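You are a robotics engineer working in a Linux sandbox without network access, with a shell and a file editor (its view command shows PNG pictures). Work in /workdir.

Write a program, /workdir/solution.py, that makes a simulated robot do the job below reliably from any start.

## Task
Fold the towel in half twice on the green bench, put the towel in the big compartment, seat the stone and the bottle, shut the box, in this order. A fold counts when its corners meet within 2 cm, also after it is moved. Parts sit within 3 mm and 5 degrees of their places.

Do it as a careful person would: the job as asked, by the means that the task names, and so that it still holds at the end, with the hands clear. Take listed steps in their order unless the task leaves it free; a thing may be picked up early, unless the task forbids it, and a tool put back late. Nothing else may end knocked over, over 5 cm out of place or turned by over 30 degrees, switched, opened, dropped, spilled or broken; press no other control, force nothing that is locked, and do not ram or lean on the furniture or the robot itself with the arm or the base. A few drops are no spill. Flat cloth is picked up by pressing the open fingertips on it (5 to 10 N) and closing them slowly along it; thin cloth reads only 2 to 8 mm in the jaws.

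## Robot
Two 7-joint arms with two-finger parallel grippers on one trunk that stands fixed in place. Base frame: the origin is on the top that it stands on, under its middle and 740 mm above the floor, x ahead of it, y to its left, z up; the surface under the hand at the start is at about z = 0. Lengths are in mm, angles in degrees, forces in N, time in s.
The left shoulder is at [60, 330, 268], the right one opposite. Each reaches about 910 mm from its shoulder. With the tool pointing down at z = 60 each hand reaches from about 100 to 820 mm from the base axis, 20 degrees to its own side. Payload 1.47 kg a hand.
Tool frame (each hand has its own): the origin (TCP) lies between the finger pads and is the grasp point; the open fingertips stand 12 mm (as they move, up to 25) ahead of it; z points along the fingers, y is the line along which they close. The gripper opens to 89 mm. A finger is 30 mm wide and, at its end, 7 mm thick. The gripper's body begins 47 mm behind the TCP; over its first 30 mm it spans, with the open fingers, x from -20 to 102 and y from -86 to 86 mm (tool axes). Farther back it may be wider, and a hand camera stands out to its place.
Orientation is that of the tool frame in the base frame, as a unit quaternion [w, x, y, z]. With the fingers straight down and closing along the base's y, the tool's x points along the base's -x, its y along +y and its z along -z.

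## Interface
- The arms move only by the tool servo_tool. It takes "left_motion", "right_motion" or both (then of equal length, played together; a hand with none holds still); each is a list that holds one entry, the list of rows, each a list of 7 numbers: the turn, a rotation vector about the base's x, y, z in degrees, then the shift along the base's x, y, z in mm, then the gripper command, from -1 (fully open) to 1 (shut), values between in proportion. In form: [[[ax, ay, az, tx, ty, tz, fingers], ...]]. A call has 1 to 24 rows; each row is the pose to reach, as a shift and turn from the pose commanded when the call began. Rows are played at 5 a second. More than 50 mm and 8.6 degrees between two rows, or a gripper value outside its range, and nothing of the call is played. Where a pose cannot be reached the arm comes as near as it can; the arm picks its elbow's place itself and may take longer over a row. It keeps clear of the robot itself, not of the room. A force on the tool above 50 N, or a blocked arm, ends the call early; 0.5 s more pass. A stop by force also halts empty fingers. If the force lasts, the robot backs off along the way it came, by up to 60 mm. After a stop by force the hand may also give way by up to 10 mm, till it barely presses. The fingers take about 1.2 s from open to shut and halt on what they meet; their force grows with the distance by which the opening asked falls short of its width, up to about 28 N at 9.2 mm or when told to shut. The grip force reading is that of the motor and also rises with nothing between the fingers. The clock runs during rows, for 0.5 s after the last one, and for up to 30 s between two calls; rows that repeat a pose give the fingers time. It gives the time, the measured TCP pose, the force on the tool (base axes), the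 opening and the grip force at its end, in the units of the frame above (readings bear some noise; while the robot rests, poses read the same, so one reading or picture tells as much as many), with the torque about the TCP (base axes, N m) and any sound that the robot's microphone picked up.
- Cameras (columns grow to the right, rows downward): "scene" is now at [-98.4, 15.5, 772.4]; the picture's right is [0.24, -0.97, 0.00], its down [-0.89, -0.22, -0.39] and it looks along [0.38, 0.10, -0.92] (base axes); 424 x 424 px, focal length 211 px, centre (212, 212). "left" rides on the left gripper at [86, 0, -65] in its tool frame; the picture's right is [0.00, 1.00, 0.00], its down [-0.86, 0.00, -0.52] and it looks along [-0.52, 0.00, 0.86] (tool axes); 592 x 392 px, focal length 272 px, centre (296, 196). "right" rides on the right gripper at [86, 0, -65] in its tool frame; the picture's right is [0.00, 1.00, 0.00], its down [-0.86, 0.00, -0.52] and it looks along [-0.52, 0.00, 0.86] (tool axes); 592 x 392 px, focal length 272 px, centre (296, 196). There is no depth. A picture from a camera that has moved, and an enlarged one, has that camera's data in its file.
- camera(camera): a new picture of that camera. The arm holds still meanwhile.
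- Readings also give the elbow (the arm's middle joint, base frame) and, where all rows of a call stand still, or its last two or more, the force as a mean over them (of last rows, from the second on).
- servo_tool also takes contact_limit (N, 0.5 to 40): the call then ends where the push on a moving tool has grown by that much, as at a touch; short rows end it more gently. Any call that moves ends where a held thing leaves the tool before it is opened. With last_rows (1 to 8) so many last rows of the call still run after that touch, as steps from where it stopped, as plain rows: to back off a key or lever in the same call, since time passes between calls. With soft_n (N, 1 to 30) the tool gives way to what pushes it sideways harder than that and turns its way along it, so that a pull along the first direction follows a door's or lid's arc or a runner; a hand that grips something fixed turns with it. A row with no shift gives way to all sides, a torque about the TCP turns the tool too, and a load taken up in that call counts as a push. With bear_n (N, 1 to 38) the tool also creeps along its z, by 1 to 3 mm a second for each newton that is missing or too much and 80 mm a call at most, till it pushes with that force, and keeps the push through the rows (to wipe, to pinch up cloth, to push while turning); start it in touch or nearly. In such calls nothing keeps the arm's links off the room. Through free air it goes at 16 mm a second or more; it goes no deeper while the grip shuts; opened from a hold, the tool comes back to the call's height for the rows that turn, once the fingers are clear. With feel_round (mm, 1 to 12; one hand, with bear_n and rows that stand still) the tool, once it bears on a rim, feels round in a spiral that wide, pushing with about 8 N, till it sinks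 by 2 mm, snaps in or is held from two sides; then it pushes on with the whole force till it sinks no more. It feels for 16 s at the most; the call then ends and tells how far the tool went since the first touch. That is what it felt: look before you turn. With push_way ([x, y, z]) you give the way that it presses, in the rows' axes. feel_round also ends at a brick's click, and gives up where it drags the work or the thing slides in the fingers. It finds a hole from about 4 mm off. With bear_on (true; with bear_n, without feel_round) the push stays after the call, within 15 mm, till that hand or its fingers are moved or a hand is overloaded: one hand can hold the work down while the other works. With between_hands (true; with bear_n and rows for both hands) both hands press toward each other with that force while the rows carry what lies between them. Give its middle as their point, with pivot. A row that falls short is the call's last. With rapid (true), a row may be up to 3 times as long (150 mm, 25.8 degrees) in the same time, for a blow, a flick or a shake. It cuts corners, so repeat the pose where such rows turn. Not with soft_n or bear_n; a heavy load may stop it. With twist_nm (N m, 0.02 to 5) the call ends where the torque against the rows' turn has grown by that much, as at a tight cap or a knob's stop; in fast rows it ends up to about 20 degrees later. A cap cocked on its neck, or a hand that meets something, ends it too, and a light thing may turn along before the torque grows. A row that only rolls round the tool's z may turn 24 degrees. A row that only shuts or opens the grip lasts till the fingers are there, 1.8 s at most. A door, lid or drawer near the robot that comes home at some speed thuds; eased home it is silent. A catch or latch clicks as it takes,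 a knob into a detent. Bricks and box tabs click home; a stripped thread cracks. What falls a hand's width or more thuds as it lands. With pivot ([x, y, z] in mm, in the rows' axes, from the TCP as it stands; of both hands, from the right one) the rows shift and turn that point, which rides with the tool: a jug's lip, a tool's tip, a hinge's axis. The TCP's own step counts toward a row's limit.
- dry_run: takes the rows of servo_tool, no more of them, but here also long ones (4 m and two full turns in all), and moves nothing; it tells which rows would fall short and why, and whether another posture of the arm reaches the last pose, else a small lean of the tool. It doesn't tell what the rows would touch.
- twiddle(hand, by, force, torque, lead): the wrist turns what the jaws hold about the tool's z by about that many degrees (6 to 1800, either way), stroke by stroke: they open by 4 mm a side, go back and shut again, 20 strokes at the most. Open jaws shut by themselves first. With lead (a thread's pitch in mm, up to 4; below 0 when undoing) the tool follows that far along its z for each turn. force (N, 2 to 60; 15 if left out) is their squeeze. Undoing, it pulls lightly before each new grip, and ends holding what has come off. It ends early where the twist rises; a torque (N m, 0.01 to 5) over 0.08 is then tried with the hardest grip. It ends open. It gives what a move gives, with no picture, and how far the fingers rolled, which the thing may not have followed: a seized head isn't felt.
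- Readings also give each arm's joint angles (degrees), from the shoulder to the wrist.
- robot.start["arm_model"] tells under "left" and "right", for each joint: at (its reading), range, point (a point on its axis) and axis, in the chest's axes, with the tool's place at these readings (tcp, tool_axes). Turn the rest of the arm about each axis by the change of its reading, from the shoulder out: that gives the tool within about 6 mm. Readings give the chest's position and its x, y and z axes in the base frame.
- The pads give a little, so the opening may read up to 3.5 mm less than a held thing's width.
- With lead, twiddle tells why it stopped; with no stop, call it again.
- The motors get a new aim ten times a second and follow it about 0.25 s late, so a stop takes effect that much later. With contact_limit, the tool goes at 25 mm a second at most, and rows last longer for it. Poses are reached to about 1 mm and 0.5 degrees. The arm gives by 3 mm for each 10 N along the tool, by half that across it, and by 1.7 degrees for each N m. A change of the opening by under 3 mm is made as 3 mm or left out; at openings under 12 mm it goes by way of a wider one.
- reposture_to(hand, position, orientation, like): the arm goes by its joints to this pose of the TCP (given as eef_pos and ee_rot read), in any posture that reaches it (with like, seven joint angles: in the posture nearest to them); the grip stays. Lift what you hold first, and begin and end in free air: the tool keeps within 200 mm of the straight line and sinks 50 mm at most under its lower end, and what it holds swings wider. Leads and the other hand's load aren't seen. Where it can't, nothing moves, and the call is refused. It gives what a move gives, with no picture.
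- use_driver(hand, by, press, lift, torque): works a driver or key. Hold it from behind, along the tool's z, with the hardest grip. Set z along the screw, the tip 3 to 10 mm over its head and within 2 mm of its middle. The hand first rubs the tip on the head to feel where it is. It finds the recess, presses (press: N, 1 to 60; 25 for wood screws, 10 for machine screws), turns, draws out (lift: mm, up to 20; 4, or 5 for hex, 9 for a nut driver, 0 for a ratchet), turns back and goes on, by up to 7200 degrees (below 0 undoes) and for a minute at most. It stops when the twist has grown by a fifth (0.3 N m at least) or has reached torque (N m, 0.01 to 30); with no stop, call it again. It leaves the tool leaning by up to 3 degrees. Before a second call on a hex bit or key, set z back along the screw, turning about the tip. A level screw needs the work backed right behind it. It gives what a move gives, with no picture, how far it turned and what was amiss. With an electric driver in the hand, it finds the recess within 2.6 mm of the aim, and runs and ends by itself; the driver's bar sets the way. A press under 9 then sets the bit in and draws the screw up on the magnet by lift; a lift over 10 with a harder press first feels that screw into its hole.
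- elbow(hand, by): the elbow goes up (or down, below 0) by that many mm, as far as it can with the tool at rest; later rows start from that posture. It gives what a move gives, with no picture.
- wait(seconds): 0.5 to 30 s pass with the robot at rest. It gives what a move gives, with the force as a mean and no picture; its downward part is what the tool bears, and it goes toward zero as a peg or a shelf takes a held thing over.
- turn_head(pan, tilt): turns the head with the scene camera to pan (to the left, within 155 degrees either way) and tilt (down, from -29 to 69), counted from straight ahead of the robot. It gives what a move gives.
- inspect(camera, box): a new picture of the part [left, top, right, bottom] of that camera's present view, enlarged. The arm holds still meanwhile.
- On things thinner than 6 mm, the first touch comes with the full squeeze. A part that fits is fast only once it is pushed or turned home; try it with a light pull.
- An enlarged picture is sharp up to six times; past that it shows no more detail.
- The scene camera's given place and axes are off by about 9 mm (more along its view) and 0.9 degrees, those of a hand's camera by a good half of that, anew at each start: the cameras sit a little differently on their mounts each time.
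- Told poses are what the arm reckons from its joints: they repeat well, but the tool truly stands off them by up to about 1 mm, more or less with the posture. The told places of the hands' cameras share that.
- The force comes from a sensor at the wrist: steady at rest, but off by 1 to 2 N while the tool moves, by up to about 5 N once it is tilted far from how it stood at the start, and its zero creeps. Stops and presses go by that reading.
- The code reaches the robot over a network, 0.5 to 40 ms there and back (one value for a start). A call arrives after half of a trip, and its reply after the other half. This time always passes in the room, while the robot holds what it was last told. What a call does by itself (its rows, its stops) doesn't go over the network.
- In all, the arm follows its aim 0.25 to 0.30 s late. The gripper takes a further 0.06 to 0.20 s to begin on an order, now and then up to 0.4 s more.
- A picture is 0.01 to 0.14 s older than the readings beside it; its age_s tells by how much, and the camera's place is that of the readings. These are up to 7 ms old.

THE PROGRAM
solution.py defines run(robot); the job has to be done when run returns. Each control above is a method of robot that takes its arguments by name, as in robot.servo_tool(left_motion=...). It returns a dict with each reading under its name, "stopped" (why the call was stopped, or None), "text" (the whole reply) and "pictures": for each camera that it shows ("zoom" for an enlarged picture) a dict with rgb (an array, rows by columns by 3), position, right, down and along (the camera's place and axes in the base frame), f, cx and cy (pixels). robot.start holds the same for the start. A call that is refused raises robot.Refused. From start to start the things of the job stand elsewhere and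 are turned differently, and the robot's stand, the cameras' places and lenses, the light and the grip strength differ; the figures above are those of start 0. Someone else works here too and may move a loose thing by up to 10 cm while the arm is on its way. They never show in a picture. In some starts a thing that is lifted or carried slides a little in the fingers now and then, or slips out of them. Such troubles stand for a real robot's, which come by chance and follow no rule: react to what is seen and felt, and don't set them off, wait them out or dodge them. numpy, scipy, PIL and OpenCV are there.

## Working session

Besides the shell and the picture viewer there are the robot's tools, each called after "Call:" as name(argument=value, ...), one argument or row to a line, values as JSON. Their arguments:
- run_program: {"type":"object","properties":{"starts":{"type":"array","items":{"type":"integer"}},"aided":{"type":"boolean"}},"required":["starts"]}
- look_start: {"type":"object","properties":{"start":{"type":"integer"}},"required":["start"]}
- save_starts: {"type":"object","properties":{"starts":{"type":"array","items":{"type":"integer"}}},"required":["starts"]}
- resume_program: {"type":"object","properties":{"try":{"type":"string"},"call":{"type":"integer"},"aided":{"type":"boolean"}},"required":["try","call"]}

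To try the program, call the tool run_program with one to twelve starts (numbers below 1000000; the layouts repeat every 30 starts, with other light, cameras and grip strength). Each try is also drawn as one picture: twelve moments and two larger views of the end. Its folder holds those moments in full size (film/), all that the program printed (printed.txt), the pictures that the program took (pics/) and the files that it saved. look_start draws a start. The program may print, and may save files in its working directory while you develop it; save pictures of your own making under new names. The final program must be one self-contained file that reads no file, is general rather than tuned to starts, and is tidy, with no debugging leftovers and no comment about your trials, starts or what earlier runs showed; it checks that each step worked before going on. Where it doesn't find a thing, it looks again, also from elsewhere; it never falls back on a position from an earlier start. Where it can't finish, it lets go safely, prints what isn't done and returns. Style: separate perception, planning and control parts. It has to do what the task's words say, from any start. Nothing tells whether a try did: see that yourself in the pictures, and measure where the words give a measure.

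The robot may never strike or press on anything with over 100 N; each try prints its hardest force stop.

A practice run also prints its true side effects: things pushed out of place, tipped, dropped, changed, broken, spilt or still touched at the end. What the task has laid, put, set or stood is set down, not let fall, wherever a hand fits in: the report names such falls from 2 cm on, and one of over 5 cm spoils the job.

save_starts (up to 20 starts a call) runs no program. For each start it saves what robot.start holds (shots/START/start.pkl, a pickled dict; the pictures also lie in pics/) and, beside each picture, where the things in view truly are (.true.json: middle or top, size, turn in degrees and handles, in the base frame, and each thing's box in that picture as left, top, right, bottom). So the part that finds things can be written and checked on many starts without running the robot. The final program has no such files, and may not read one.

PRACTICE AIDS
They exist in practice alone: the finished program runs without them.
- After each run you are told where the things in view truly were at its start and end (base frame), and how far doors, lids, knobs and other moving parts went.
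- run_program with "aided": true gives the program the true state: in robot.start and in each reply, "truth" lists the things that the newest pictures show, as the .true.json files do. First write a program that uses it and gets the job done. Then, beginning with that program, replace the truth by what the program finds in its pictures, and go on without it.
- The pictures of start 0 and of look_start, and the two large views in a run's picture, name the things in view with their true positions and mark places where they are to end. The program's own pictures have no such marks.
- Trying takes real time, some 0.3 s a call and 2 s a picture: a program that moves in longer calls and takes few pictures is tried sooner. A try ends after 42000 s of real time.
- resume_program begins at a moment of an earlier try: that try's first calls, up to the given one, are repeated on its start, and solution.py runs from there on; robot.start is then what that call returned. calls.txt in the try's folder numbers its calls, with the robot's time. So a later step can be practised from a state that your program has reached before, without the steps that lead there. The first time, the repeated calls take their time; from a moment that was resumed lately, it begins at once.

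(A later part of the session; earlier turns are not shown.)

Call:
run_program(
  starts=[1,3,6,7,8,10,11,12,13,14,17,19],
  aided=true,
)

```text
start 1: the program ran to its end; ended at 48 s after 36 calls; force stops 0; side effects: none; picture: runs/035_start1/film.png
truly, at the start (base frame, mm): towel middle [238.0, -217.0, 16.0], its own corners [[220.0, -220.0, 1.0], [170.0, -253.0, 15.0], [188.0, -258.0, 22.0], [314.0, -128.0, 1.0]], 28% lying open; green bench top [283.0, -219.0, 0.0], turned -91.0 degrees; cleaning kit box middle [173.0, -586.0, 31.0], turned -38.0 degrees; oilstone middle [55.0, -127.0, 13.0], turned 38.0 degrees; kit box lid middle [391.0, 21.0, 20.0], turned 170.0 degrees
truly, at the end (base frame, mm): towel middle [238.0, -217.0, 16.0], its own corners [[220.0, -220.0, 1.0], [170.0, -253.0, 15.0], [188.0, -258.0, 22.0], [314.0, -128.0, 1.0]], 28% lying open; green bench top [283.0, -219.0, 0.0], turned -91.0 degrees; cleaning kit box middle [173.0, -586.0, 31.0], turned -38.0 degrees; oilstone middle [63.0, -126.0, 13.0], turned 35.0 degrees; dropper bottle middle [93.0, -24.0, 23.0], turned -137.0 degrees; kit box lid middle [391.0, 21.0, 20.0], turned 170.0 degrees
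ture
    raise Trouble(self.reply["stopped"] or "the arm did not reach its posture")
<run_path>.Trouble: stopped (right hand): the held thing left the tool; the commanded pose is now the measured one

start 3: the program ran to its end; ended at 154 s after 105 calls; force stops 0; side effects: none; picture: runs/035_start3/film.png
truly, at the start (base frame, mm): towel middle [317.0, -187.0, 16.0], its own corners [[339.0, -185.0, 1.0], [356.0, -121.0, 7.0], [337.0, -122.0, 7.0], [261.0, -284.0, 1.0]], 29% lying open; green bench top [196.0, -212.0, 0.0], turned 95.0 degrees; big compartment top [252.0, 51.0, 6.0], turned -15.0 degrees; cleaning kit box middle [260.0, 81.0, 31.0], turned -15.0 degrees; oilstone middle [355.0, -324.0, 13.0], turned -89.0 degrees; dropper bottle middle [453.0, -502.0, 23.0], turned -139.0 degrees; kit box lid middle [170.0, -620.0, 20.0], turned -135.0 degrees
truly, at the end (base frame, mm): towel middle [317.0, -187.0, 16.0], its own corners [[339.0, -185.0, 1.0], [356.0, -121.0, 7.0], [337.0, -122.0, 7.0], [261.0, -284.0, 1.0]], 29% lying open; green bench top [196.0, -212.0, 0.0], turned 95.0 degrees; big compartment top [252.0, 51.0, 6.0], turned -15.0 degrees; cleaning kit box middle [260.0, 81.0, 31.0], turned -15.0 degrees; oilstone middle [319.0, 156.0, 21.0], turned 165.0 degrees; kit box lid middle [261.0, 82.0, 76.0], turned 165.0 degrees

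start 6: the program ran to its end; ended at 170 s after 106 calls; force stops 0; side effects: none; picture: runs/035_start6/film.png
truly, at the start (base frame, mm): towel middle [362.0, -228.0, 15.0], its own corners [[379.0, -208.0, 1.0], [401.0, -161.0, 12.0], [402.0, -211.0, 26.0], [313.0, -344.0, 1.0]], 28% lying open; green bench top [199.0, -209.0, 0.0], turned 96.0 degrees; big compartment top [193.0, 124.0, 6.0], turned -162.0 degrees; cleaning kit box middle [203.0, 95.0, 31.0], turned -162.0 degrees; oilstone middle [477.0, -340.0, 13.0], turned -31.0 degrees; dropper bottle middle [473.0, -469.0, 23.0], turned -20.0 degrees; kit box lid middle [307.0, -517.0, 20.0], turned 172.0 degrees
truly, at the end (base frame, mm): towel middle [362.0, -228.0, 15.0], its own corners [[379.0, -208.0, 1.0], [401.0, -161.0, 12.0], [402.0, -211.0, 26.0], [313.0, -344.0, 1.0]], 28% lying open; green bench top [199.0, -209.0, 0.0], turned 96.0 degrees; big compartment top [186.0, 119.0, 6.0], turned -160.0 degrees; cleaning kit box middle [196.0, 90.0, 31.0], turned -160.0 degrees; oilstone middle [191.0, -6.0, 21.0], turned 20.0 degrees; kit box lid middle [195.0, 91.0, 76.0], turned -160.0 degrees

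start 7: the program ran to its end; ended at 91 s after 62 calls; force stops 0; side effects: none; picture: runs/035_start7/film.png
truly, at the start (base frame, mm): towel middle [245.0, 151.0, 14.0], its own corners [[224.0, 144.0, 1.0], [199.0, 108.0, 24.0], [198.0, 90.0, 19.0], [312.0, 257.0, 1.0]], 29% lying open; green bench top [304.0, 104.0, 0.0], turned -94.0 degrees; big compartment top [284.0, -271.0, 6.0], turned -39.0 degrees; cleaning kit box middle [303.0, -247.0, 31.0], turned -39.0 degrees; oilstone middle [70.0, 151.0, 13.0], turned 37.0 degrees; kit box lid middle [407.0, 464.0, 20.0], turned -141.0 degrees
truly, at the end (base frame, mm): towel middle [245.0, 151.0, 14.0], its own corners [[224.0, 144.0, 1.0], [199.0, 108.0, 24.0], [198.0, 90.0, 19.0], [312.0, 257.0, 1.0]], 29% lying open; green bench top [304.0, 104.0, 0.0], turned -94.0 degrees; big compartment top [284.0, -271.0, 6.0], turned -39.0 degrees; cleaning kit box middle [303.0, -247.0, 31.0], turned -39.0 degrees; oilstone middle [388.0, -203.0, 21.0], turned -39.0 degrees; dropper bottle middle [197.0, 535.0, 16.0], turned -79.0 degrees; kit box lid middle [407.0, 464.0, 20.0], turned -141.0 degrees; red plug middle [64.0, -849.0, 7.0], turned -4.0 degrees
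sture
    raise Trouble(self.reply["stopped"] or "the arm did not reach its posture")
<run_path>.Trouble: stopped (left hand): the held thing left the tool; the commanded pose is now the measured one

start 8: the program ran to its end; ended at 92 s after 59 calls; force stops 0; side effects: none; picture: runs/035_start8/film.png
truly, at the start (base frame, mm): towel middle [220.0, -145.0, 15.0], its own corners [[241.0, -145.0, 1.0], [281.0, -96.0, 4.0], [270.0, -136.0, 23.0], [138.0, -231.0, 1.0]], 28% lying open; green bench top [175.0, -183.0, 0.0], turned 95.0 degrees; big compartment top [188.0, 89.0, 6.0], turned 7.0 degrees; cleaning kit box middle [184.0, 120.0, 31.0], turned 7.0 degrees; oilstone middle [387.0, -29.0, 13.0], turned -171.0 degrees; dropper bottle middle [503.0, -595.0, 23.0], turned -45.0 degrees; kit box lid middle [301.0, -436.0, 20.0], turned 86.0 degrees
truly, at the end (base frame, mm): towel middle [220.0, -145.0, 15.0], its own corners [[241.0, -145.0, 1.0], [281.0, -96.0, 4.0], [270.0, -136.0, 23.0], [138.0, -231.0, 1.0]], 28% lying open; green bench top [175.0, -183.0, 0.0], turned 95.0 degrees; big compartment top [188.0, 89.0, 6.0], turned 7.0 degrees; cleaning kit box middle [184.0, 120.0, 31.0], turned 7.0 degrees; oilstone middle [211.0, 211.0, 21.0], turned -173.0 degrees; dropper bottle middle [507.0, -515.0, 23.0], turned -42.0 degrees; kit box lid middle [301.0, -436.0, 20.0], turned 86.0 degrees
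f._check_grip()
    ~~~~~~~~~~~~~~~~^^
  File "solution.py", line 1183, in _check_grip
    raise Trouble(f"the {self.name} is not in the fingers")
<run_path>.Trouble: the bottle is not in the fingers

start 10: the program ran to its end; ended at 146 s after 98 calls; force stops 0; side effects: none; picture: runs/035_start10/film.png
truly, at the start (base frame, mm): towel middle [313.0, -142.0, 18.0], its own corners [[331.0, -134.0, 1.0], [345.0, -89.0, 25.0], [344.0, -82.0, 29.0], [264.0, -241.0, 1.0]], 26% lying open; green bench top [162.0, -165.0, 0.0], turned 87.0 degrees; big compartment top [221.0, 153.0, 6.0], turned -110.0 degrees; cleaning kit box middle [250.0, 142.0, 31.0], turned -110.0 degrees; oilstone middle [295.0, -299.0, 13.0], turned -113.0 degrees; dropper bottle middle [298.0, -406.0, 23.0], turned -178.0 degrees; kit box lid middle [95.0, -567.0, 20.0], turned -38.0 degrees
truly, at the end (base frame, mm): towel middle [313.0, -142.0, 18.0], its own corners [[331.0, -134.0, 1.0], [345.0, -89.0, 25.0], [344.0, -82.0, 29.0], [264.0, -241.0, 1.0]], 26% lying open; green bench top [162.0, -165.0, 0.0], turned 87.0 degrees; big compartment top [221.0, 153.0, 6.0], turned -110.0 degrees; cleaning kit box middle [250.0, 142.0, 31.0], turned -110.0 degrees; oilstone middle [321.0, 77.0, 21.0], turned 70.0 degrees; dropper bottle middle [353.0, 160.0, 31.0], turned 132.0 degrees; kit box lid middle [173.0, -571.0, 20.0], turned -38.0 degrees
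self._check_grip()
    ~~~~~~~~~~~~~~~~^^
  File "solution.py", line 1183, in _check_grip
    raise Trouble(f"the {self.name} is not in the fingers")
<run_path>.Trouble: the lid is not in the fingers

start 11: the program ran to its end; ended at 46 s after 35 calls; force stops 0; side effects: none; picture: runs/035_start11/film.png
truly, at the start (base frame, mm): towel middle [198.0, -188.0, 17.0], its own corners [[172.0, -194.0, 1.0], [156.0, -264.0, 21.0], [151.0, -234.0, 22.0], [273.0, -93.0, 1.0]], 25% lying open; green bench top [269.0, -220.0, 0.0], turned -92.0 degrees; cleaning kit box middle [259.0, -557.0, 31.0], turned 26.0 degrees; oilstone middle [17.0, -143.0, 13.0], turned -98.0 degrees; dropper bottle middle [27.0, 167.0, 23.0], turned 43.0 degrees; kit box lid middle [225.0, 62.0, 20.0], turned 89.0 degrees
truly, at the end (base frame, mm): towel middle [198.0, -188.0, 17.0], its own corners [[172.0, -194.0, 1.0], [156.0, -264.0, 21.0], [151.0, -234.0, 22.0], [274.0, -94.0, 1.0]], 25% lying open; green bench top [269.0, -220.0, 0.0], turned -92.0 degrees; big compartment top [273.0, -584.0, 6.0], turned 26.0 degrees; cleaning kit box middle [259.0, -557.0, 31.0], turned 26.0 degrees; oilstone middle [319.0, -158.0, 13.0], turned -67.0 degrees; dropper bottle middle [27.0, 167.0, 23.0], turned 43.0 degrees; kit box lid middle [225.0, 62.0, 20.0], turned 89.0 degrees
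ture
    raise Trouble(self.reply["stopped"] or "the arm did not reach its posture")
<run_path>.Trouble: stopped (right hand): the held thing left the tool; the commanded pose is now the measured one

start 12: the program ran to its end; ended at 147 s after 85 calls; force stops 0; side effects: none; picture: runs/035_start12/film.png
truly, at the start (base frame, mm): towel middle [312.0, -173.0, 17.0], its own corners [[333.0, -167.0, 1.0], [371.0, -119.0, 12.0], [370.0, -162.0, 26.0], [246.0, -274.0, 1.0]], 27% lying open; green bench top [161.0, -174.0, 0.0], turned 87.0 degrees; big compartment top [312.0, 158.0, 6.0], turned -18.0 degrees; cleaning kit box middle [322.0, 188.0, 31.0], turned -18.0 degrees; oilstone middle [182.0, -347.0, 13.0], turned 22.0 degrees; dropper bottle middle [434.0, -297.0, 23.0], turned -116.0 degrees; kit box lid middle [151.0, -562.0, 20.0], turned -164.0 degrees
truly, at the end (base frame, mm): towel middle [312.0, -173.0, 14.0], its own corners [[333.0, -167.0, 1.0], [369.0, -115.0, 3.0], [372.0, -155.0, 24.0], [246.0, -274.0, 1.0]], 26% lying open; green bench top [161.0, -174.0, 0.0], turned 87.0 degrees; big compartment top [312.0, 158.0, 6.0], turned -18.0 degrees; cleaning kit box middle [322.0, 188.0, 31.0], turned -18.0 degrees; oilstone middle [335.0, -109.0, 17.0], turned 19.0 degrees; dropper bottle middle [434.0, -297.0, 23.0], turned -116.0 degrees; kit box lid middle [151.0, -562.0, 20.0], turned -164.0 degrees
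                            ~~~~~~~~~~~~~~^^^^^^^^^^^^
  File "solution.py", line 1201, in _approach
    raise Trouble(f"the {name} does not stay put")
<run_path>.Trouble: the stone does not stay put

start 13: the program ran to its end; ended at 178 s after 107 calls; force stops 0; side effects: none; picture: runs/035_start13/film.png
truly, at the start (base frame, mm): towel middle [204.0, -130.0, 17.0], its own corners [[186.0, -134.0, 1.0], [167.0, -165.0, 19.0], [150.0, -185.0, 16.0], [255.0, -27.0, 1.0]], 26% lying open; green bench top [280.0, -114.0, 0.0], turned -89.0 degrees; big compartment top [269.0, -403.0, 6.0], turned -25.0 degrees; cleaning kit box middle [282.0, -375.0, 31.0], turned -25.0 degrees; oilstone middle [319.0, 101.0, 13.0], turned -16.0 degrees; dropper bottle middle [62.0, 117.0, 23.0], turned 156.0 degrees; kit box lid middle [274.0, 273.0, 20.0], turned -79.0 degrees
truly, at the end (base frame, mm): towel middle [204.0, -130.0, 17.0], its own corners [[186.0, -134.0, 1.0], [167.0, -165.0, 19.0], [150.0, -185.0, 16.0], [255.0, -27.0, 1.0]], 26% lying open; green bench top [280.0, -114.0, 0.0], turned -89.0 degrees; cleaning kit box middle [282.0, -375.0, 31.0], turned -25.0 degrees; oilstone middle [354.0, -311.0, 21.0], turned 155.0 degrees; dropper bottle middle [275.0, -272.0, 31.0], turned -141.0 degrees; kit box lid middle [285.0, -374.0, 82.0], turned -40.0 degrees

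start 14: the program ran to its end; ended at 78 s after 54 calls; force stops 0; side effects: none; picture: runs/035_start14/film.png
truly, at the start (base frame, mm): towel middle [204.0, -149.0, 18.0], its own corners [[186.0, -159.0, 1.0], [185.0, -228.0, 18.0], [191.0, -217.0, 14.0], [250.0, -73.0, 1.0]], 24% lying open; green bench top [298.0, -143.0, 0.0], turned -89.0 degrees; big compartment top [345.0, -383.0, 6.0], turned 142.0 degrees; cleaning kit box middle [326.0, -407.0, 31.0], turned 142.0 degrees; oilstone middle [75.0, -78.0, 13.0], turned 0.0 degrees; dropper bottle middle [310.0, 62.0, 23.0], turned 34.0 degrees; kit box lid middle [362.0, 231.0, 20.0], turned 87.0 degrees
truly, at the end (base frame, mm): towel middle [204.0, -149.0, 18.0], its own corners [[186.0, -159.0, 1.0], [185.0, -228.0, 18.0], [191.0, -217.0, 14.0], [250.0, -73.0, 1.0]], 24% lying open; green bench top [298.0, -143.0, 0.0], turned -89.0 degrees; big compartment top [345.0, -383.0, 6.0], turned 142.0 degrees; cleaning kit box middle [326.0, -407.0, 31.0], turned 142.0 degrees; oilstone middle [242.0, -454.0, 21.0], turned -38.0 degrees; dropper bottle middle [364.0, 94.0, 23.0], turned 25.0 degrees; kit box lid middle [362.0, 231.0, 20.0], turned 87.0 degrees
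f._check_grip()
    ~~~~~~~~~~~~~~~~^^
  File "solution.py", line 1183, in _check_grip
    raise Trouble(f"the {self.name} is not in the fingers")
<run_path>.Trouble: the bottle is not in the fingers

start 17: the program ran to its end; ended at 80 s after 48 calls; force stops 0; side effects: none; picture: runs/035_start17/film.png
truly, at the start (base frame, mm): towel middle [211.0, 126.0, 17.0], its own corners [[190.0, 114.0, 1.0], [176.0, 45.0, 30.0], [179.0, 72.0, 34.0], [273.0, 227.0, 1.0]], 26% lying open; green bench top [295.0, 84.0, 0.0], turned -93.0 degrees; big compartment top [229.0, -147.0, 6.0], turned -83.0 degrees; cleaning kit box middle [260.0, -143.0, 31.0], turned -83.0 degrees; oilstone middle [175.0, 242.0, 13.0], turned -33.0 degrees; dropper bottle middle [52.0, 232.0, 23.0], turned 127.0 degrees; kit box lid middle [367.0, 524.0, 20.0], turned 83.0 degrees
truly, at the end (base frame, mm): towel middle [211.0, 126.0, 17.0], its own corners [[190.0, 114.0, 1.0], [176.0, 45.0, 30.0], [179.0, 72.0, 34.0], [273.0, 227.0, 1.0]], 26% lying open; green bench top [295.0, 84.0, 0.0], turned -93.0 degrees; big compartment top [236.0, -140.0, 6.0], turned -83.0 degrees; cleaning kit box middle [266.0, -136.0, 31.0], turned -83.0 degrees; oilstone middle [358.0, -164.0, 21.0], turned 96.0 degrees; dropper bottle middle [52.0, 232.0, 23.0], turned 127.0 degrees; kit box lid middle [367.0, 524.0, 20.0], turned 83.0 degrees; red plug middle [62.0, -871.0, 7.0], turned -3.0 degrees
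~~~^^^^^^^^^^^^^^^
  File "solution.py", line 1003, in reposture
    raise Trouble(f"a posture was refused: {refusal}")
<run_path>.Trouble: a posture was refused: it found no way there; nothing moved

start 19: the program ran to its end; ended at 36 s after 26 calls; force stops 0; side effects: none; picture: runs/035_start19/film.png
truly, at the start (base frame, mm): towel middle [291.0, -171.0, 14.0], its own corners [[273.0, -173.0, 1.0], [237.0, -217.0, 13.0], [243.0, -240.0, 10.0], [372.0, -79.0, 1.0]], 30% lying open; green bench top [314.0, -164.0, 0.0], turned -87.0 degrees; cleaning kit box middle [255.0, -574.0, 31.0], turned -89.0 degrees; oilstone middle [37.0, 219.0, 13.0], turned 171.0 degrees; dropper bottle middle [377.0, -21.0, 23.0], turned -50.0 degrees; kit box lid middle [258.0, 199.0, 20.0], turned 176.0 degrees
truly, at the end (base frame, mm): towel middle [291.0, -171.0, 14.0], its own corners [[273.0, -173.0, 1.0], [237.0, -217.0, 13.0], [243.0, -240.0, 10.0], [372.0, -79.0, 1.0]], 30% lying open; green bench top [314.0, -164.0, 0.0], turned -87.0 degrees; big compartment top [224.0, -575.0, 6.0], turned -89.0 degrees; cleaning kit box middle [255.0, -574.0, 31.0], turned -89.0 degrees; oilstone middle [37.0, 219.0, 13.0], turned 171.0 degrees; dropper bottle middle [377.0, -21.0, 23.0], turned -50.0 degrees; kit box lid middle [258.0, 199.0, 20.0], turned 176.0 degrees
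~~~^^^^^^^^^^^^^^^
  File "solution.py", line 1003, in reposture
    raise Trouble(f"a posture was refused: {refusal}")
<run_path>.Trouble: a posture was refused: it found no way there; nothing moved
```

```bash
cd /workdir && W=130 dev/logs.sh "INHAND|STOP|SOUND|high|again" | sed 's/INHAND //; s/: the held.*//; s/; the commanded.*//' | awk '/^==/{printf "\n%s\n",$0;next}{printf "%s | ",$0}' | sed 's/  */ /g'
```

```text
== 035_start1
[34 45s] stone [-1.3 0.4 -0.1] yaw 0.57 tilt 0 w 25.2 | [36 47s] STOP reposture_to stopped (right hand) | [36 47s] SOUND heard: thud | 
== 035_start3
[37 60s] stone [ 0.1 0.9 -0.5] yaw -0.13 tilt 0 w 24.8 | [40 65s] stone [-0.6 -0.9 -0.4] yaw -0.29 tilt 0 w 24.8 | [40 65s] box again [-0.2 1.1] -0.05 | [43 70s] high 0.37 [-0.3 0. 0.7] [ 0.1 -0.1 0.4] | [44 70s] stone [-0.2 -0.4 -0.2] yaw 0.17 tilt 0 w 24.8 | [63 92s] bottle [-0.5 -0. -0.5] yaw 0 tilt 0 w 27.5 | [67 99s] bottle [-1. -0.1 -0.1] yaw 0 tilt 0 w 27.5 | [67 99s] box again [ 0.4 -0.8] -0.15 | [70 104s] high 0.2 [-0.2 0.1 0.4] [0.4 0.2 0.2] | [71 104s] bottle [-0.8 0.2 -0.3] yaw 0 tilt 0 w 27.5 | [90 130s] lid [-0.3 0.4 -0.5] yaw -0.18 tilt 0 w 30.1 | [94 138s] lid [-0.3 -0.3 0.2] yaw 0.06 tilt 0 w 30.1 | [97 144s] high -0.2 [ 0.4 0.2 -2.2] [ 0.2 0.4 -0.2] | [98 144s] lid [-0.3 -0.6 -0.7] yaw 0.29 tilt 0 w 30.1 | 
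== 035_start6
[32 44s] stone [-0.1 -0.3 -0.5] yaw -0.04 tilt 0 w 24.8 | [35 48s] stone [-0.5 0.2 0.4] yaw -0.19 tilt 0 w 24.8 | [35 48s] box again [1.6 2.2] -0.19 | [38 52s] high 11.7 [-0.5 -0.8 0. ] [-0.1 0.2 11.7] | [39 52s] STOP servo_tool stopped in row 8 (right hand): it sank and bears again, or is held from two sides | [39 55s] high 0.1 [-0.1 -0.6 0.7] [-0.3 -1. 0.1] | [40 55s] stone [-0.2 -0.1 -0.4] yaw -0.19 tilt 0 w 24.8 | [62 86s] bottle [-0.5 0.3 -0.5] yaw 0 tilt 0 w 27.6 | [65 92s] bottle [-0.5 0.3 -0.7] yaw 0 tilt 0 w 27.6 | [65 92s] box again [1. 2.8] -0.17 | [68 96s] high 10.7 [ 0.3 -0.4 0.5] [ 0.2 0.1 10.7] | [69 96s] STOP servo_tool stopped in row 8 (right hand): it sank and bears again, or is held from two sides | [69 99s] high -0.2 [ 0.5 -0.3 0.9] [-0.1 -0.6 -0.2] | [70 99s] bottle [ 0.2 -0.7 -0.7] yaw 0 tilt 0 w 27.6 | [90 129s] lid [-0.8 -0.2 -0.5] yaw 0.15 tilt 0 w 30.0 | [94 136s] lid [-1.7 0. -0.1] yaw -0.06 tilt 0 w 30.0 | [97 142s] high 1.5 [ 1.7 0.9 -3.9] [0.6 0.3 1.5] | [98 159s] high -3.49 [ 2.1 -4.6 6.1] [-5.7 -1.7 -3.5] | [99 159s] lid [-1.5 -0.5 -4. ] yaw 5.18 tilt 0 w 29.6 | 
== 035_start7
[33 50s] stone [-0.4 -0.1 -0.5] yaw -0.36 tilt 0 w 24.8 | [36 54s] stone [-0.3 0.1 -0.3] yaw 0.02 tilt 0 w 24.8 | [36 54s] box again [0.4 0.3] -0.08 | [39 59s] high 0.08 [-0.3 0. 0.2] [0.4 0. 0.1] | [40 59s] stone [-0.2 -0.1 -0.4] yaw 0.02 tilt 0 w 24.8 | [60 88s] bottle [-0.9 0.3 -0.1] yaw 0 tilt 0 w 27.5 | [62 89s] STOP reposture_to stopped (left hand) | [62 89s] SOUND heard: thud | 
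== 035_start8
[31 49s] stone [-0.4 -0. -0.5] yaw 0.28 tilt 0 w 24.8 | [34 53s] stone [ 0.1 0.1 -0.3] yaw -0.31 tilt 0 w 24.8 | [34 53s] box again [ 0.3 -0.4] 0.07 | [37 59s] high -0.1 [ 0.4 0.4 -0.4] [-0. -0.2 -0.1] | [38 59s] stone [-0.1 -0.1 -0.6] yaw 0.23 tilt 0 w 24.8 | 
== 035_start10
[34 50s] stone [-0.1 0.3 -0.5] yaw -0.35 tilt 0 w 24.8 | [37 56s] stone [ 0.2 -0.2 0. ] yaw -0.25 tilt 0 w 24.8 | [37 56s] box again [-0.2 -0.1] -0.13 | [40 61s] high 0.09 [-0.5 0.1 0.9] [0. 0.1 0.1] | [41 61s] stone [-0. 0.2 -0.4] yaw -0.25 tilt 0 w 24.8 | [73 105s] bottle [-0.6 -0.4 -0.7] yaw 0 tilt 0 w 27.5 | [76 113s] bottle [0.1 0.3 0.3] yaw 0 tilt 0 w 27.5 | [76 113s] box again [-0.2 0. ] -0.22 | [79 118s] high -0.09 [0. 0.7 0.8] [ 0.9 0.5 -0.1] | [80 118s] bottle [-0.1 0.6 -0.6] yaw 0 tilt 0 w 27.5 | 
== 035_start11
[33 41s] stone [ 0.1 0.2 -0.5] yaw -0.13 tilt 0 w 24.8 | [35 43s] STOP reposture_to stopped (right hand) | [35 43s] SOUND heard: thud | 
== 035_start12
[41 67s] stone [ 0.2 0.3 -0.7] yaw -0.18 tilt 0 w 24.8 | [44 71s] stone [-0.1 0.1 0.1] yaw 0.15 tilt 1 w 24.8 | 
== 035_start13
[34 54s] stone [-0.7 -0.4 -0.5] yaw -0.26 tilt 0 w 24.8 | [37 60s] stone [-0.6 0. 0.1] yaw -0.29 tilt 0 w 24.8 | [37 60s] box again [-0.6 0.1] -0.12 | [40 65s] high 0.1 [0.4 0. 0.4] [ 0.8 -0.8 0.1] | [41 65s] stone [-0.3 0.7 -0.4] yaw -0.18 tilt 0 w 24.8 | [63 98s] bottle [-0.2 0.4 -0.6] yaw 0 tilt 0 w 27.9 | [66 105s] bottle [ 0.1 0.2 -0. ] yaw 0 tilt 1 w 27.9 | [66 105s] box again [-0.7 -0.2] -0.42 | [69 110s] high -0.25 [0.2 0.1 0.7] [ 0.1 0.1 -0.3] | [70 110s] bottle [-0.5 -0.5 -0.9] yaw 0 tilt 0 w 27.9 | [90 139s] lid [-1.5 -0.2 -0.2] yaw -0.41 tilt 0 w 30.0 | [94 145s] lid [ 0.6 -0.1 1.9] yaw -15.21 tilt 22 w 29.2 | [97 149s] high 8.9 [ 0. 0.1 -2.4] [ 0.2 -0.3 8.9] | [98 166s] high 5.79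 [1.4 2.2 3. ] [5.9 0.3 5.8] | [99 168s] high 5.79 [-0.6 -1.5 9.9] [5.9 0.3 5.8] | [100 171s] high 5.78 [1.3 2.2 7. ] [6. 0.4 5.8] | [101 171s] lid [-2. 0. -0.3] yaw -15.19 tilt 0 w 28.8 | 
== 035_start14
[28 39s] stone [-1. 0.1 -0.2] yaw 0.0 tilt 0 w 24.8 | [31 44s] stone [-0.9 0. 0.2] yaw -0.18 tilt 0 w 24.8 | [31 44s] box again [ 1.4 -1. ] -0.12 | [34 49s] high -0.37 [-0.3 -0.3 0.2] [ 0.3 0.2 -0.4] | [35 49s] stone [-0.7 0.4 -0.7] yaw -0.16 tilt 0 w 24.8 | 
== 035_start17
[31 44s] stone [-1. 0.1 -0.2] yaw -0.17 tilt 0 w 24.7 | [34 49s] stone [-2.3 0.3 0.3] yaw 0.21 tilt 0 w 24.7 | [34 49s] box again [0.4 2.4] -0.34 | [37 54s] high 10.27 [ 0. 0.5 -1.5] [-0.2 -0.3 10.3] | [38 66s] high -2.49 [-0.1 5.5 8.3] [ 7.3 5.5 -2.5] | [39 66s] stone [-2. -0. -1.5] yaw -0.31 tilt 0 w 24.7 | 
== 035_start19
```

```bash
cd /workdir/dev && cat > t4.py <<'EOF'
from views import *
ims=[]
for f in ['035_start13/v090','035_start13/v094','035_start6/v035','035_start6/v065','035_start17/v034']:
    v=load(f'/workdir/runs/{f}.pkl'); ims.append(draw(v,[t for t in (true_thing(v,n) for n in ['box']) if t]))
ims.append(cv2.resize(cv2.imread(sorted(glob.glob('/workdir/runs/035_start13/film/*'))[9])[...,::-1],(392,392)))
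save(ims,3)
EOF
python3 t4.py; ls /workdir/runs/035_start13/film/; grep -h "measure box" ../runs/035_start6/log.txt ../runs/035_start17/log.txt; python3 t3.py 035_start6 035_start17 | cut -c1-150;  sed -n 90,96p ../runs/035_start13/calls.txt | cut -c1-260
```

```text
00_0s.png
01_7s.png
02_23s.png
03_38s.png
04_50s.png
05_66s.png
06_81s.png
07_100s.png
08_111s.png
09_127s.png
10_166s.png
11_178s.png
[17 26s] measure box -> box@[202.5  93.4   0. ] -161.9 cpu 0.4
[20 29s] measure box -> box@[202.8  93.2   0. ] -162.0 cpu 0.3
[47 66s] measure box -> box@[202.5  92.6   0. ] -161.9 cpu 0.4
[77 110s] measure box -> box@[202.5  92.6   0. ] -162.0 cpu 0.5
[17 25s] measure box -> box@[ 258.2 -143.4    0. ] -82.9 cpu 0.4
[19 26s] measure box -> box@[ 258.2 -143.3    0. ] -83.0 cpu 0.3
[46 77s] measure box -> box@[ 265.2 -137.1    0. ] -83.2 cpu 0.4
035_start6 v012.pkl right [-4.42 -1.47 -4.42 -0.42 -0.19 -0.42]
035_start6 v014.pkl right [-4.86 -1.66 -4.13 -0.44 -0.05 -0.38]
035_start6 v017.pkl left [-4.54 -3.7  -3.31  0.25 -0.11  0.59]
035_start6 v020.pkl left [-4.58 -3.71 -3.36  0.18 -0.18  0.54] box [ 0.08 -1.99] 0.1 s1.00
035_start6 v023.pkl right [-4.36 -1.8  -4.06 -0.6  -0.13 -0.29] stone [0.51 0.5 ] 0.2 s1.00 bottle [0.   0.46] -7.1 s0.83
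035_start6 v025.pkl right [-4.74 -1.77 -4.21 -0.58 -0.07 -0.32] stone [0.73 0.6 ] 0.3 s1.00 bottle [0.21 0.59] -11.4 s0.93
035_start6 v027.pkl right [-4.73 -1.85 -4.22 -0.41  0.02 -0.25] stone [ 0.75 -0.08] 0.3 s0.89 bottle [ 0.43 -0.52] -6.7 s0.83
035_start6 v047.pkl left [-4.37 -3.3  -3.34  0.32 -0.17  0.6 ] box [-0.6  -1.29] 0.1 s1.00
035_start6 v051.pkl right [-4.09 -1.58 -4.67 -0.42 -0.17 -0.25] bottle [0.86 0.07] 0.1 s1.00
035_start6 v054.pkl right [-4.65 -1.76 -4.84 -0.44 -0.11 -0.29] bottle [1.   0.14] 0.3 s1.00
035_start6 v057.pkl right [-4.09 -2.02 -4.76 -0.49 -0.3  -0.28] bottle [-0.34 -0.24] 6.6 s0.88
035_start6 v077.pkl left [-4.49 -3.64 -3.21  0.29 -0.23  0.6 ] box [-0.45 -1.67] 0.0 s1.00
035_start6 v081.pkl right [-4.95 -1.67 -4.1  -0.47 -0.08 -0.4 ]
035_start6 v083.pkl right [-4.78 -1.76 -4.07 -0.53 -0.1  -0.4 ]
035_start6 v085.pkl right [-4.84 -1.41 -4.11 -0.45 -0.05 -0.26] lid [0.47 0.18] -0.5 s0.98
035_start6 v106.pkl left [-4.18 -3.34 -3.47  0.36 -0.17  0.59] box [-2.2  -3.65] -0.6 s0.50
035_start17 v012.pkl left [ 1.33  1.41  1.83 -0.27  0.58 -0.19]
035_start17 v014.pkl left [ 1.41  1.39  2.16 -0.22  0.62 -0.1 ] stone [0.19 0.11] -0.5 s0.86
035_start17 v017.pkl right [-3.49 -5.26 -3.36  0.49 -0.15  0.06]
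035_start17 v019.pkl right [-3.9  -5.39 -2.84  0.46 -0.08  0.11] box [-1.67 -0.41] 0.0 s1.00
035_start17 v022.pkl left [ 0.98  1.5   1.49 -0.08  0.72 -0.4 ] stone [-1.7  -0.59] 0.4 s1.00
035_start17 v024.pkl left [ 1.21  1.46  1.32 -0.14  0.63 -0.25] stone [-1.29 -0.46] 0.2 s1.00
035_start17 v026.pkl left [ 1.32  1.43  1.72 -0.15  0.78 -0.21] stone [ 0.46 -0.91] 0.5 s0.77 bottle [ 0.03 -0.76] 4.3 s0.82
035_start17 v046.pkl right [-3.71 -5.3  -3.05  0.51 -0.13  0.06]
90 138.9 s camera
91 140.7 s servo_tool
92 143.0 s reposture_to
93 145.0 s reposture_to
94 145.0 s camera
95 146.2 s servo_tool
96 147.3 s servo_toolTraceback (most recent call last):
  File "/workdir/dev/t4.py", line 4, in <module>
    v=load(f'/workdir/runs/{f}.pkl'); ims.append(draw(v,[t for t in (true_thing(v,n) for n in ['box']) if t]))
                                                 ~~~~^^^^^^^^^^^^^^^^^^^^^^^^^^^^^^^^^^^^^^^^^^^^^^^^^^^^^^^^
  File "/workdir/dev/truth.py", line 19, in draw
    for a,b in (v.project(t.pose.outward(silhouette(v,t.pose,hull)))+.5)*k-.5: cv2.line(im,tuple((a*16).astype(int)),tuple((b*16).astype(int)),(255,255,0),1,cv2.LINE_AA,4)
                                                                               ~~~~~~~~^^^^^^^^^^^^^^^^^^^^^^^^^^^^^^^^^^^^^^^^^^^^^^^^^^^^^^^^^^^^^^^^^^^^^^^^^^^^^^^^^^^^
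cv2.error: OpenCV(4.12.0) :-1: error: (-5:Bad argument) in function 'line'
> Overload resolution failed:
>  - Can't parse 'pt1'. Sequence item with index 1 has a wrong type
>  - Can't parse 'pt1'. Sequence item with index 1 has a wrong type
```

View /workdir/dev/m.png

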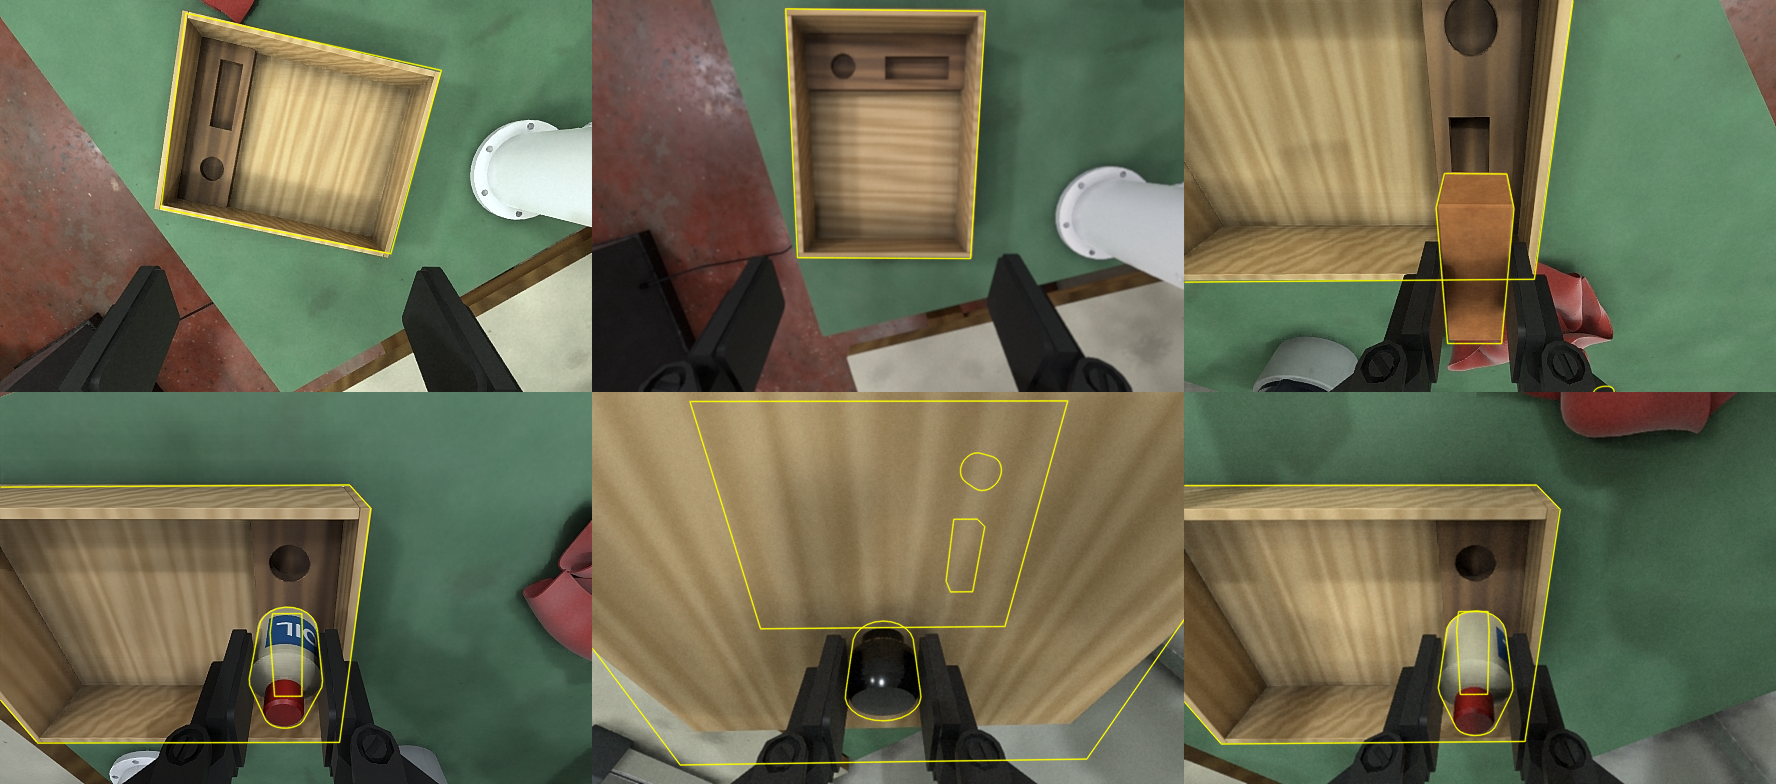

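```bash
cd /workdir/dev && sed -i 's/for a,b in (v.project(t.pose.outward(silhouette(v,t.pose,hull)))+.5)\*k-.5/for a,b in ((v.project(t.pose.outward(silhouette(v,t.pose,hull)))+.5)*k-.5).clip(-9999,9999)/' truth.py && python3 t4.py
```

```text
(no output)
```

View /workdir/dev/m.png

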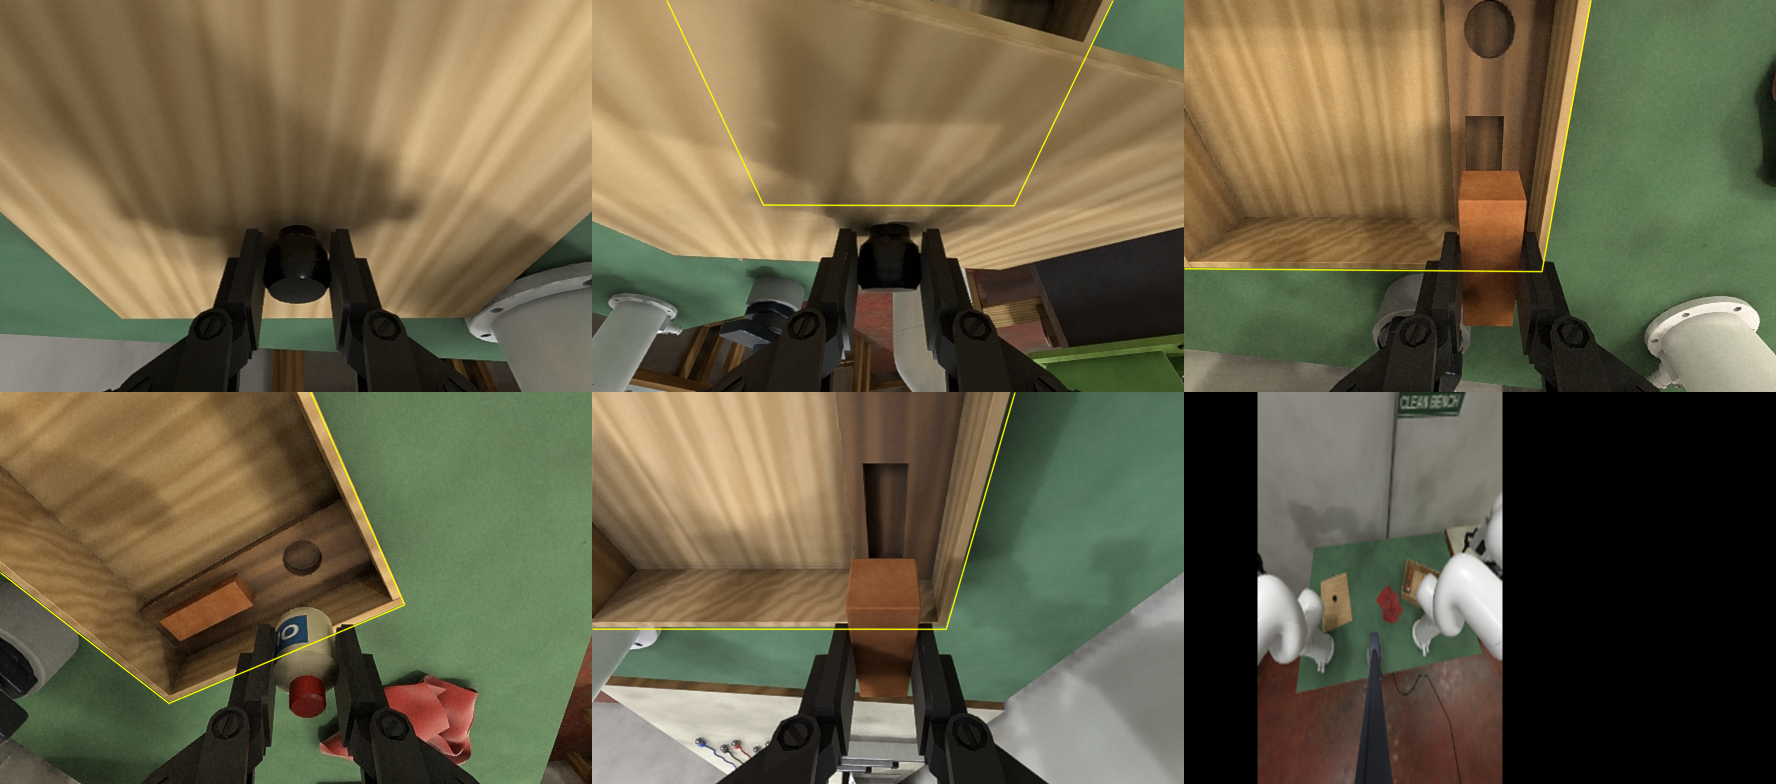

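```bash
cd /workdir/dev && cat > t6.py <<'EOF'
from fake import *
np.set_printoptions(precision=0,suppress=True,linewidth=200)
room,things=room_of(13); t=things['lid']; room=room.without('stone','bottle')
c=plan_seating(t,things['box'],room); h=c.hand; room=room.without('lid')
a=upright_posture(h,t.pose.then(c.grip).shifted(110*UP)); b=upright_posture(h,c.goal.then(c.grip).shifted(110*UP))
load=t.pose.then(c.grip).inward(t.skin)
g=lambda q:posture_gap(h,q,room,resting_posture(other(h)),0,load)
r=[a]+find_route(h,a,b,g); print(np.array(r))
for p,q in zip(r,r[1:]):
    Q=np.linspace(p,q,12); T=arm_chain(h,Q)[2]; print(T.point.T, g(Q))
    pts=T.point[:,None]+load@np.swapaxes(T.axes,1,2)
    for hh,QQ in ((h,Q),(other(h),resting_posture(other(h))[None])):
        S=arm_spheres(hh,QQ); k=SPHERE_JOINTS<=(3 if hh==h else 9)
        print(hh,(norm(pts[:,:,None]-S[:,None,k])-SPHERE_RADII[k]).min((1,2)))
EOF
python3 t6.py; ls ../runs/035_start13/ | grep -v pkl
```

```text
[[ 69.  26.   0.  98.   6.  42. 159.]
 [ 26. -22.   0. 147.   0.  55.  90.]
 [-17. -37.  -0. 150.   5.  79.  21.]]
[[ 274.  305.  331.  353.  371.  383.  391.  394.  393.  387.  378.  366.]
 [ 267.  229.  189.  147.  104.   61.   17.  -26.  -67. -108. -146. -182.]
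 [ 154.  164.  173.  180.  186.  190.  192.  193.  192.  190.  186.  180.]] [17. 47. 62. 66. 68. 56. 48. 44. 45. 51. 56. 47.]
right [246. 243. 240. 238. 237. 237. 238. 240. 237. 220. 194. 162.]
left [ 68.  69.  84. 114. 153. 195. 239. 282. 319. 351. 376. 395.]
[[ 366.  366.  364.  361.  355.  349.  341.  332.  321.  310.  299.  287.]
 [-182. -205. -228. -250. -271. -290. -309. -326. -341. -355. -368. -379.]
 [ 180.  183.  185.  188.  191.  194.  196.  199.  202.  205.  208.  210.]] [47. 49. 52. 56. 60. 65. 70. 69. 72. 75. 74. 70.]
right [162. 144. 130. 118. 111.  99.  87.  78.  73.  71.  72.  75.]
left [395. 407. 417. 427. 435. 443. 450. 457. 463. 468. 474. 479.]
calls.txt
film
film.png
log.txt
pics
printed.txt
solution.py
```

```bash
cd /workdir && cat > dev/x1.py <<'EOF'
def run(robot):
    place = _S['place'] = Workplace(Spy(robot)); arms = place.arms
    place.survey(); rng = np.random.default_rng(int(abs(place.bench.centre[1]))); out = []
    for hand in HANDS:
        n = 0
        while n < 30:
            sh = SHOULDER[hand if rng.random() < .6 else other(hand)]
            p = at_height((sh[:2] if rng.random() < .75 else np.zeros(2)) + direction(rng.uniform(-110, 110)) * rng.uniform(85, 190), 125.)
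            pose = Pose(p, tool_axes(rng.uniform(0, 360), rng.uniform(-42, 42))); j = upright_posture(hand, pose)
            if joint_slack(j) < 1: continue
            g = posture_gap(hand, j, place.room, resting_posture(other(hand)))
            if not 0 < g < 45 or (g > 30 and joint_slack(j) > 15): continue
            n += 1
            try: place.go(hand, j); ok = 'ok'
            except Trouble as e: ok = str(e)
            out.append((hand, j, ok, arms.joints(hand)))
            try: place.rest(hand)
            except Trouble as e: note('rest', e)
    pickle.dump(out, open('ref.pkl', 'wb'))
EOF
python3 dev/build.py dev/tail.py dev/x1.py
```

```text
(no output)
```

Call:
run_program(
  starts=[17,19],
  aided=true,
)

```text
start 17: the program ran to its end; ended at 436 s after 188 calls; force stops 0; side effects: none; picture: runs/036_start17/film.png
truly, at the start (base frame, mm): towel middle [211.0, 126.0, 17.0], its own corners [[190.0, 114.0, 1.0], [176.0, 45.0, 30.0], [179.0, 72.0, 34.0], [273.0, 227.0, 1.0]], 26% lying open; green bench top [295.0, 84.0, 0.0], turned -93.0 degrees; big compartment top [229.0, -147.0, 6.0], turned -83.0 degrees; cleaning kit box middle [260.0, -143.0, 31.0], turned -83.0 degrees; oilstone middle [175.0, 242.0, 13.0], turned -33.0 degrees; dropper bottle middle [52.0, 232.0, 23.0], turned 127.0 degrees; kit box lid middle [367.0, 524.0, 20.0], turned 83.0 degrees
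truly, at the end (base frame, mm): towel middle [211.0, 126.0, 17.0], its own corners [[190.0, 114.0, 1.0], [176.0, 45.0, 30.0], [179.0, 72.0, 34.0], [273.0, 227.0, 1.0]], 26% lying open; green bench top [295.0, 84.0, 0.0], turned -93.0 degrees; big compartment top [229.0, -147.0, 6.0], turned -83.0 degrees; cleaning kit box middle [260.0, -143.0, 31.0], turned -83.0 degrees; oilstone middle [175.0, 242.0, 13.0], turned -33.0 degrees; dropper bottle middle [52.0, 232.0, 23.0], turned 127.0 degrees; kit box lid middle [367.0, 524.0, 20.0], turned 83.0 degrees

start 19: the program ran to its end; ended at 413 s after 176 calls; force stops 0; side effects: none; picture: runs/036_start19/film.png
truly, at the start (base frame, mm): towel middle [291.0, -171.0, 14.0], its own corners [[273.0, -173.0, 1.0], [237.0, -217.0, 13.0], [243.0, -240.0, 10.0], [372.0, -79.0, 1.0]], 30% lying open; green bench top [314.0, -164.0, 0.0], turned -87.0 degrees; cleaning kit box middle [255.0, -574.0, 31.0], turned -89.0 degrees; oilstone middle [37.0, 219.0, 13.0], turned 171.0 degrees; dropper bottle middle [377.0, -21.0, 23.0], turned -50.0 degrees; kit box lid middle [258.0, 199.0, 20.0], turned 176.0 degrees
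truly, at the end (base frame, mm): towel middle [291.0, -171.0, 14.0], its own corners [[273.0, -173.0, 1.0], [237.0, -217.0, 13.0], [243.0, -240.0, 10.0], [372.0, -79.0, 1.0]], 30% lying open; green bench top [314.0, -164.0, 0.0], turned -87.0 degrees; big compartment top [224.0, -575.0, 6.0], turned -89.0 degrees; cleaning kit box middle [255.0, -574.0, 31.0], turned -89.0 degrees; oilstone middle [37.0, 219.0, 13.0], turned 171.0 degrees; dropper bottle middle [377.0, -21.0, 23.0], turned -50.0 degrees; kit box lid middle [258.0, 199.0, 20.0], turned 176.0 degrees
```

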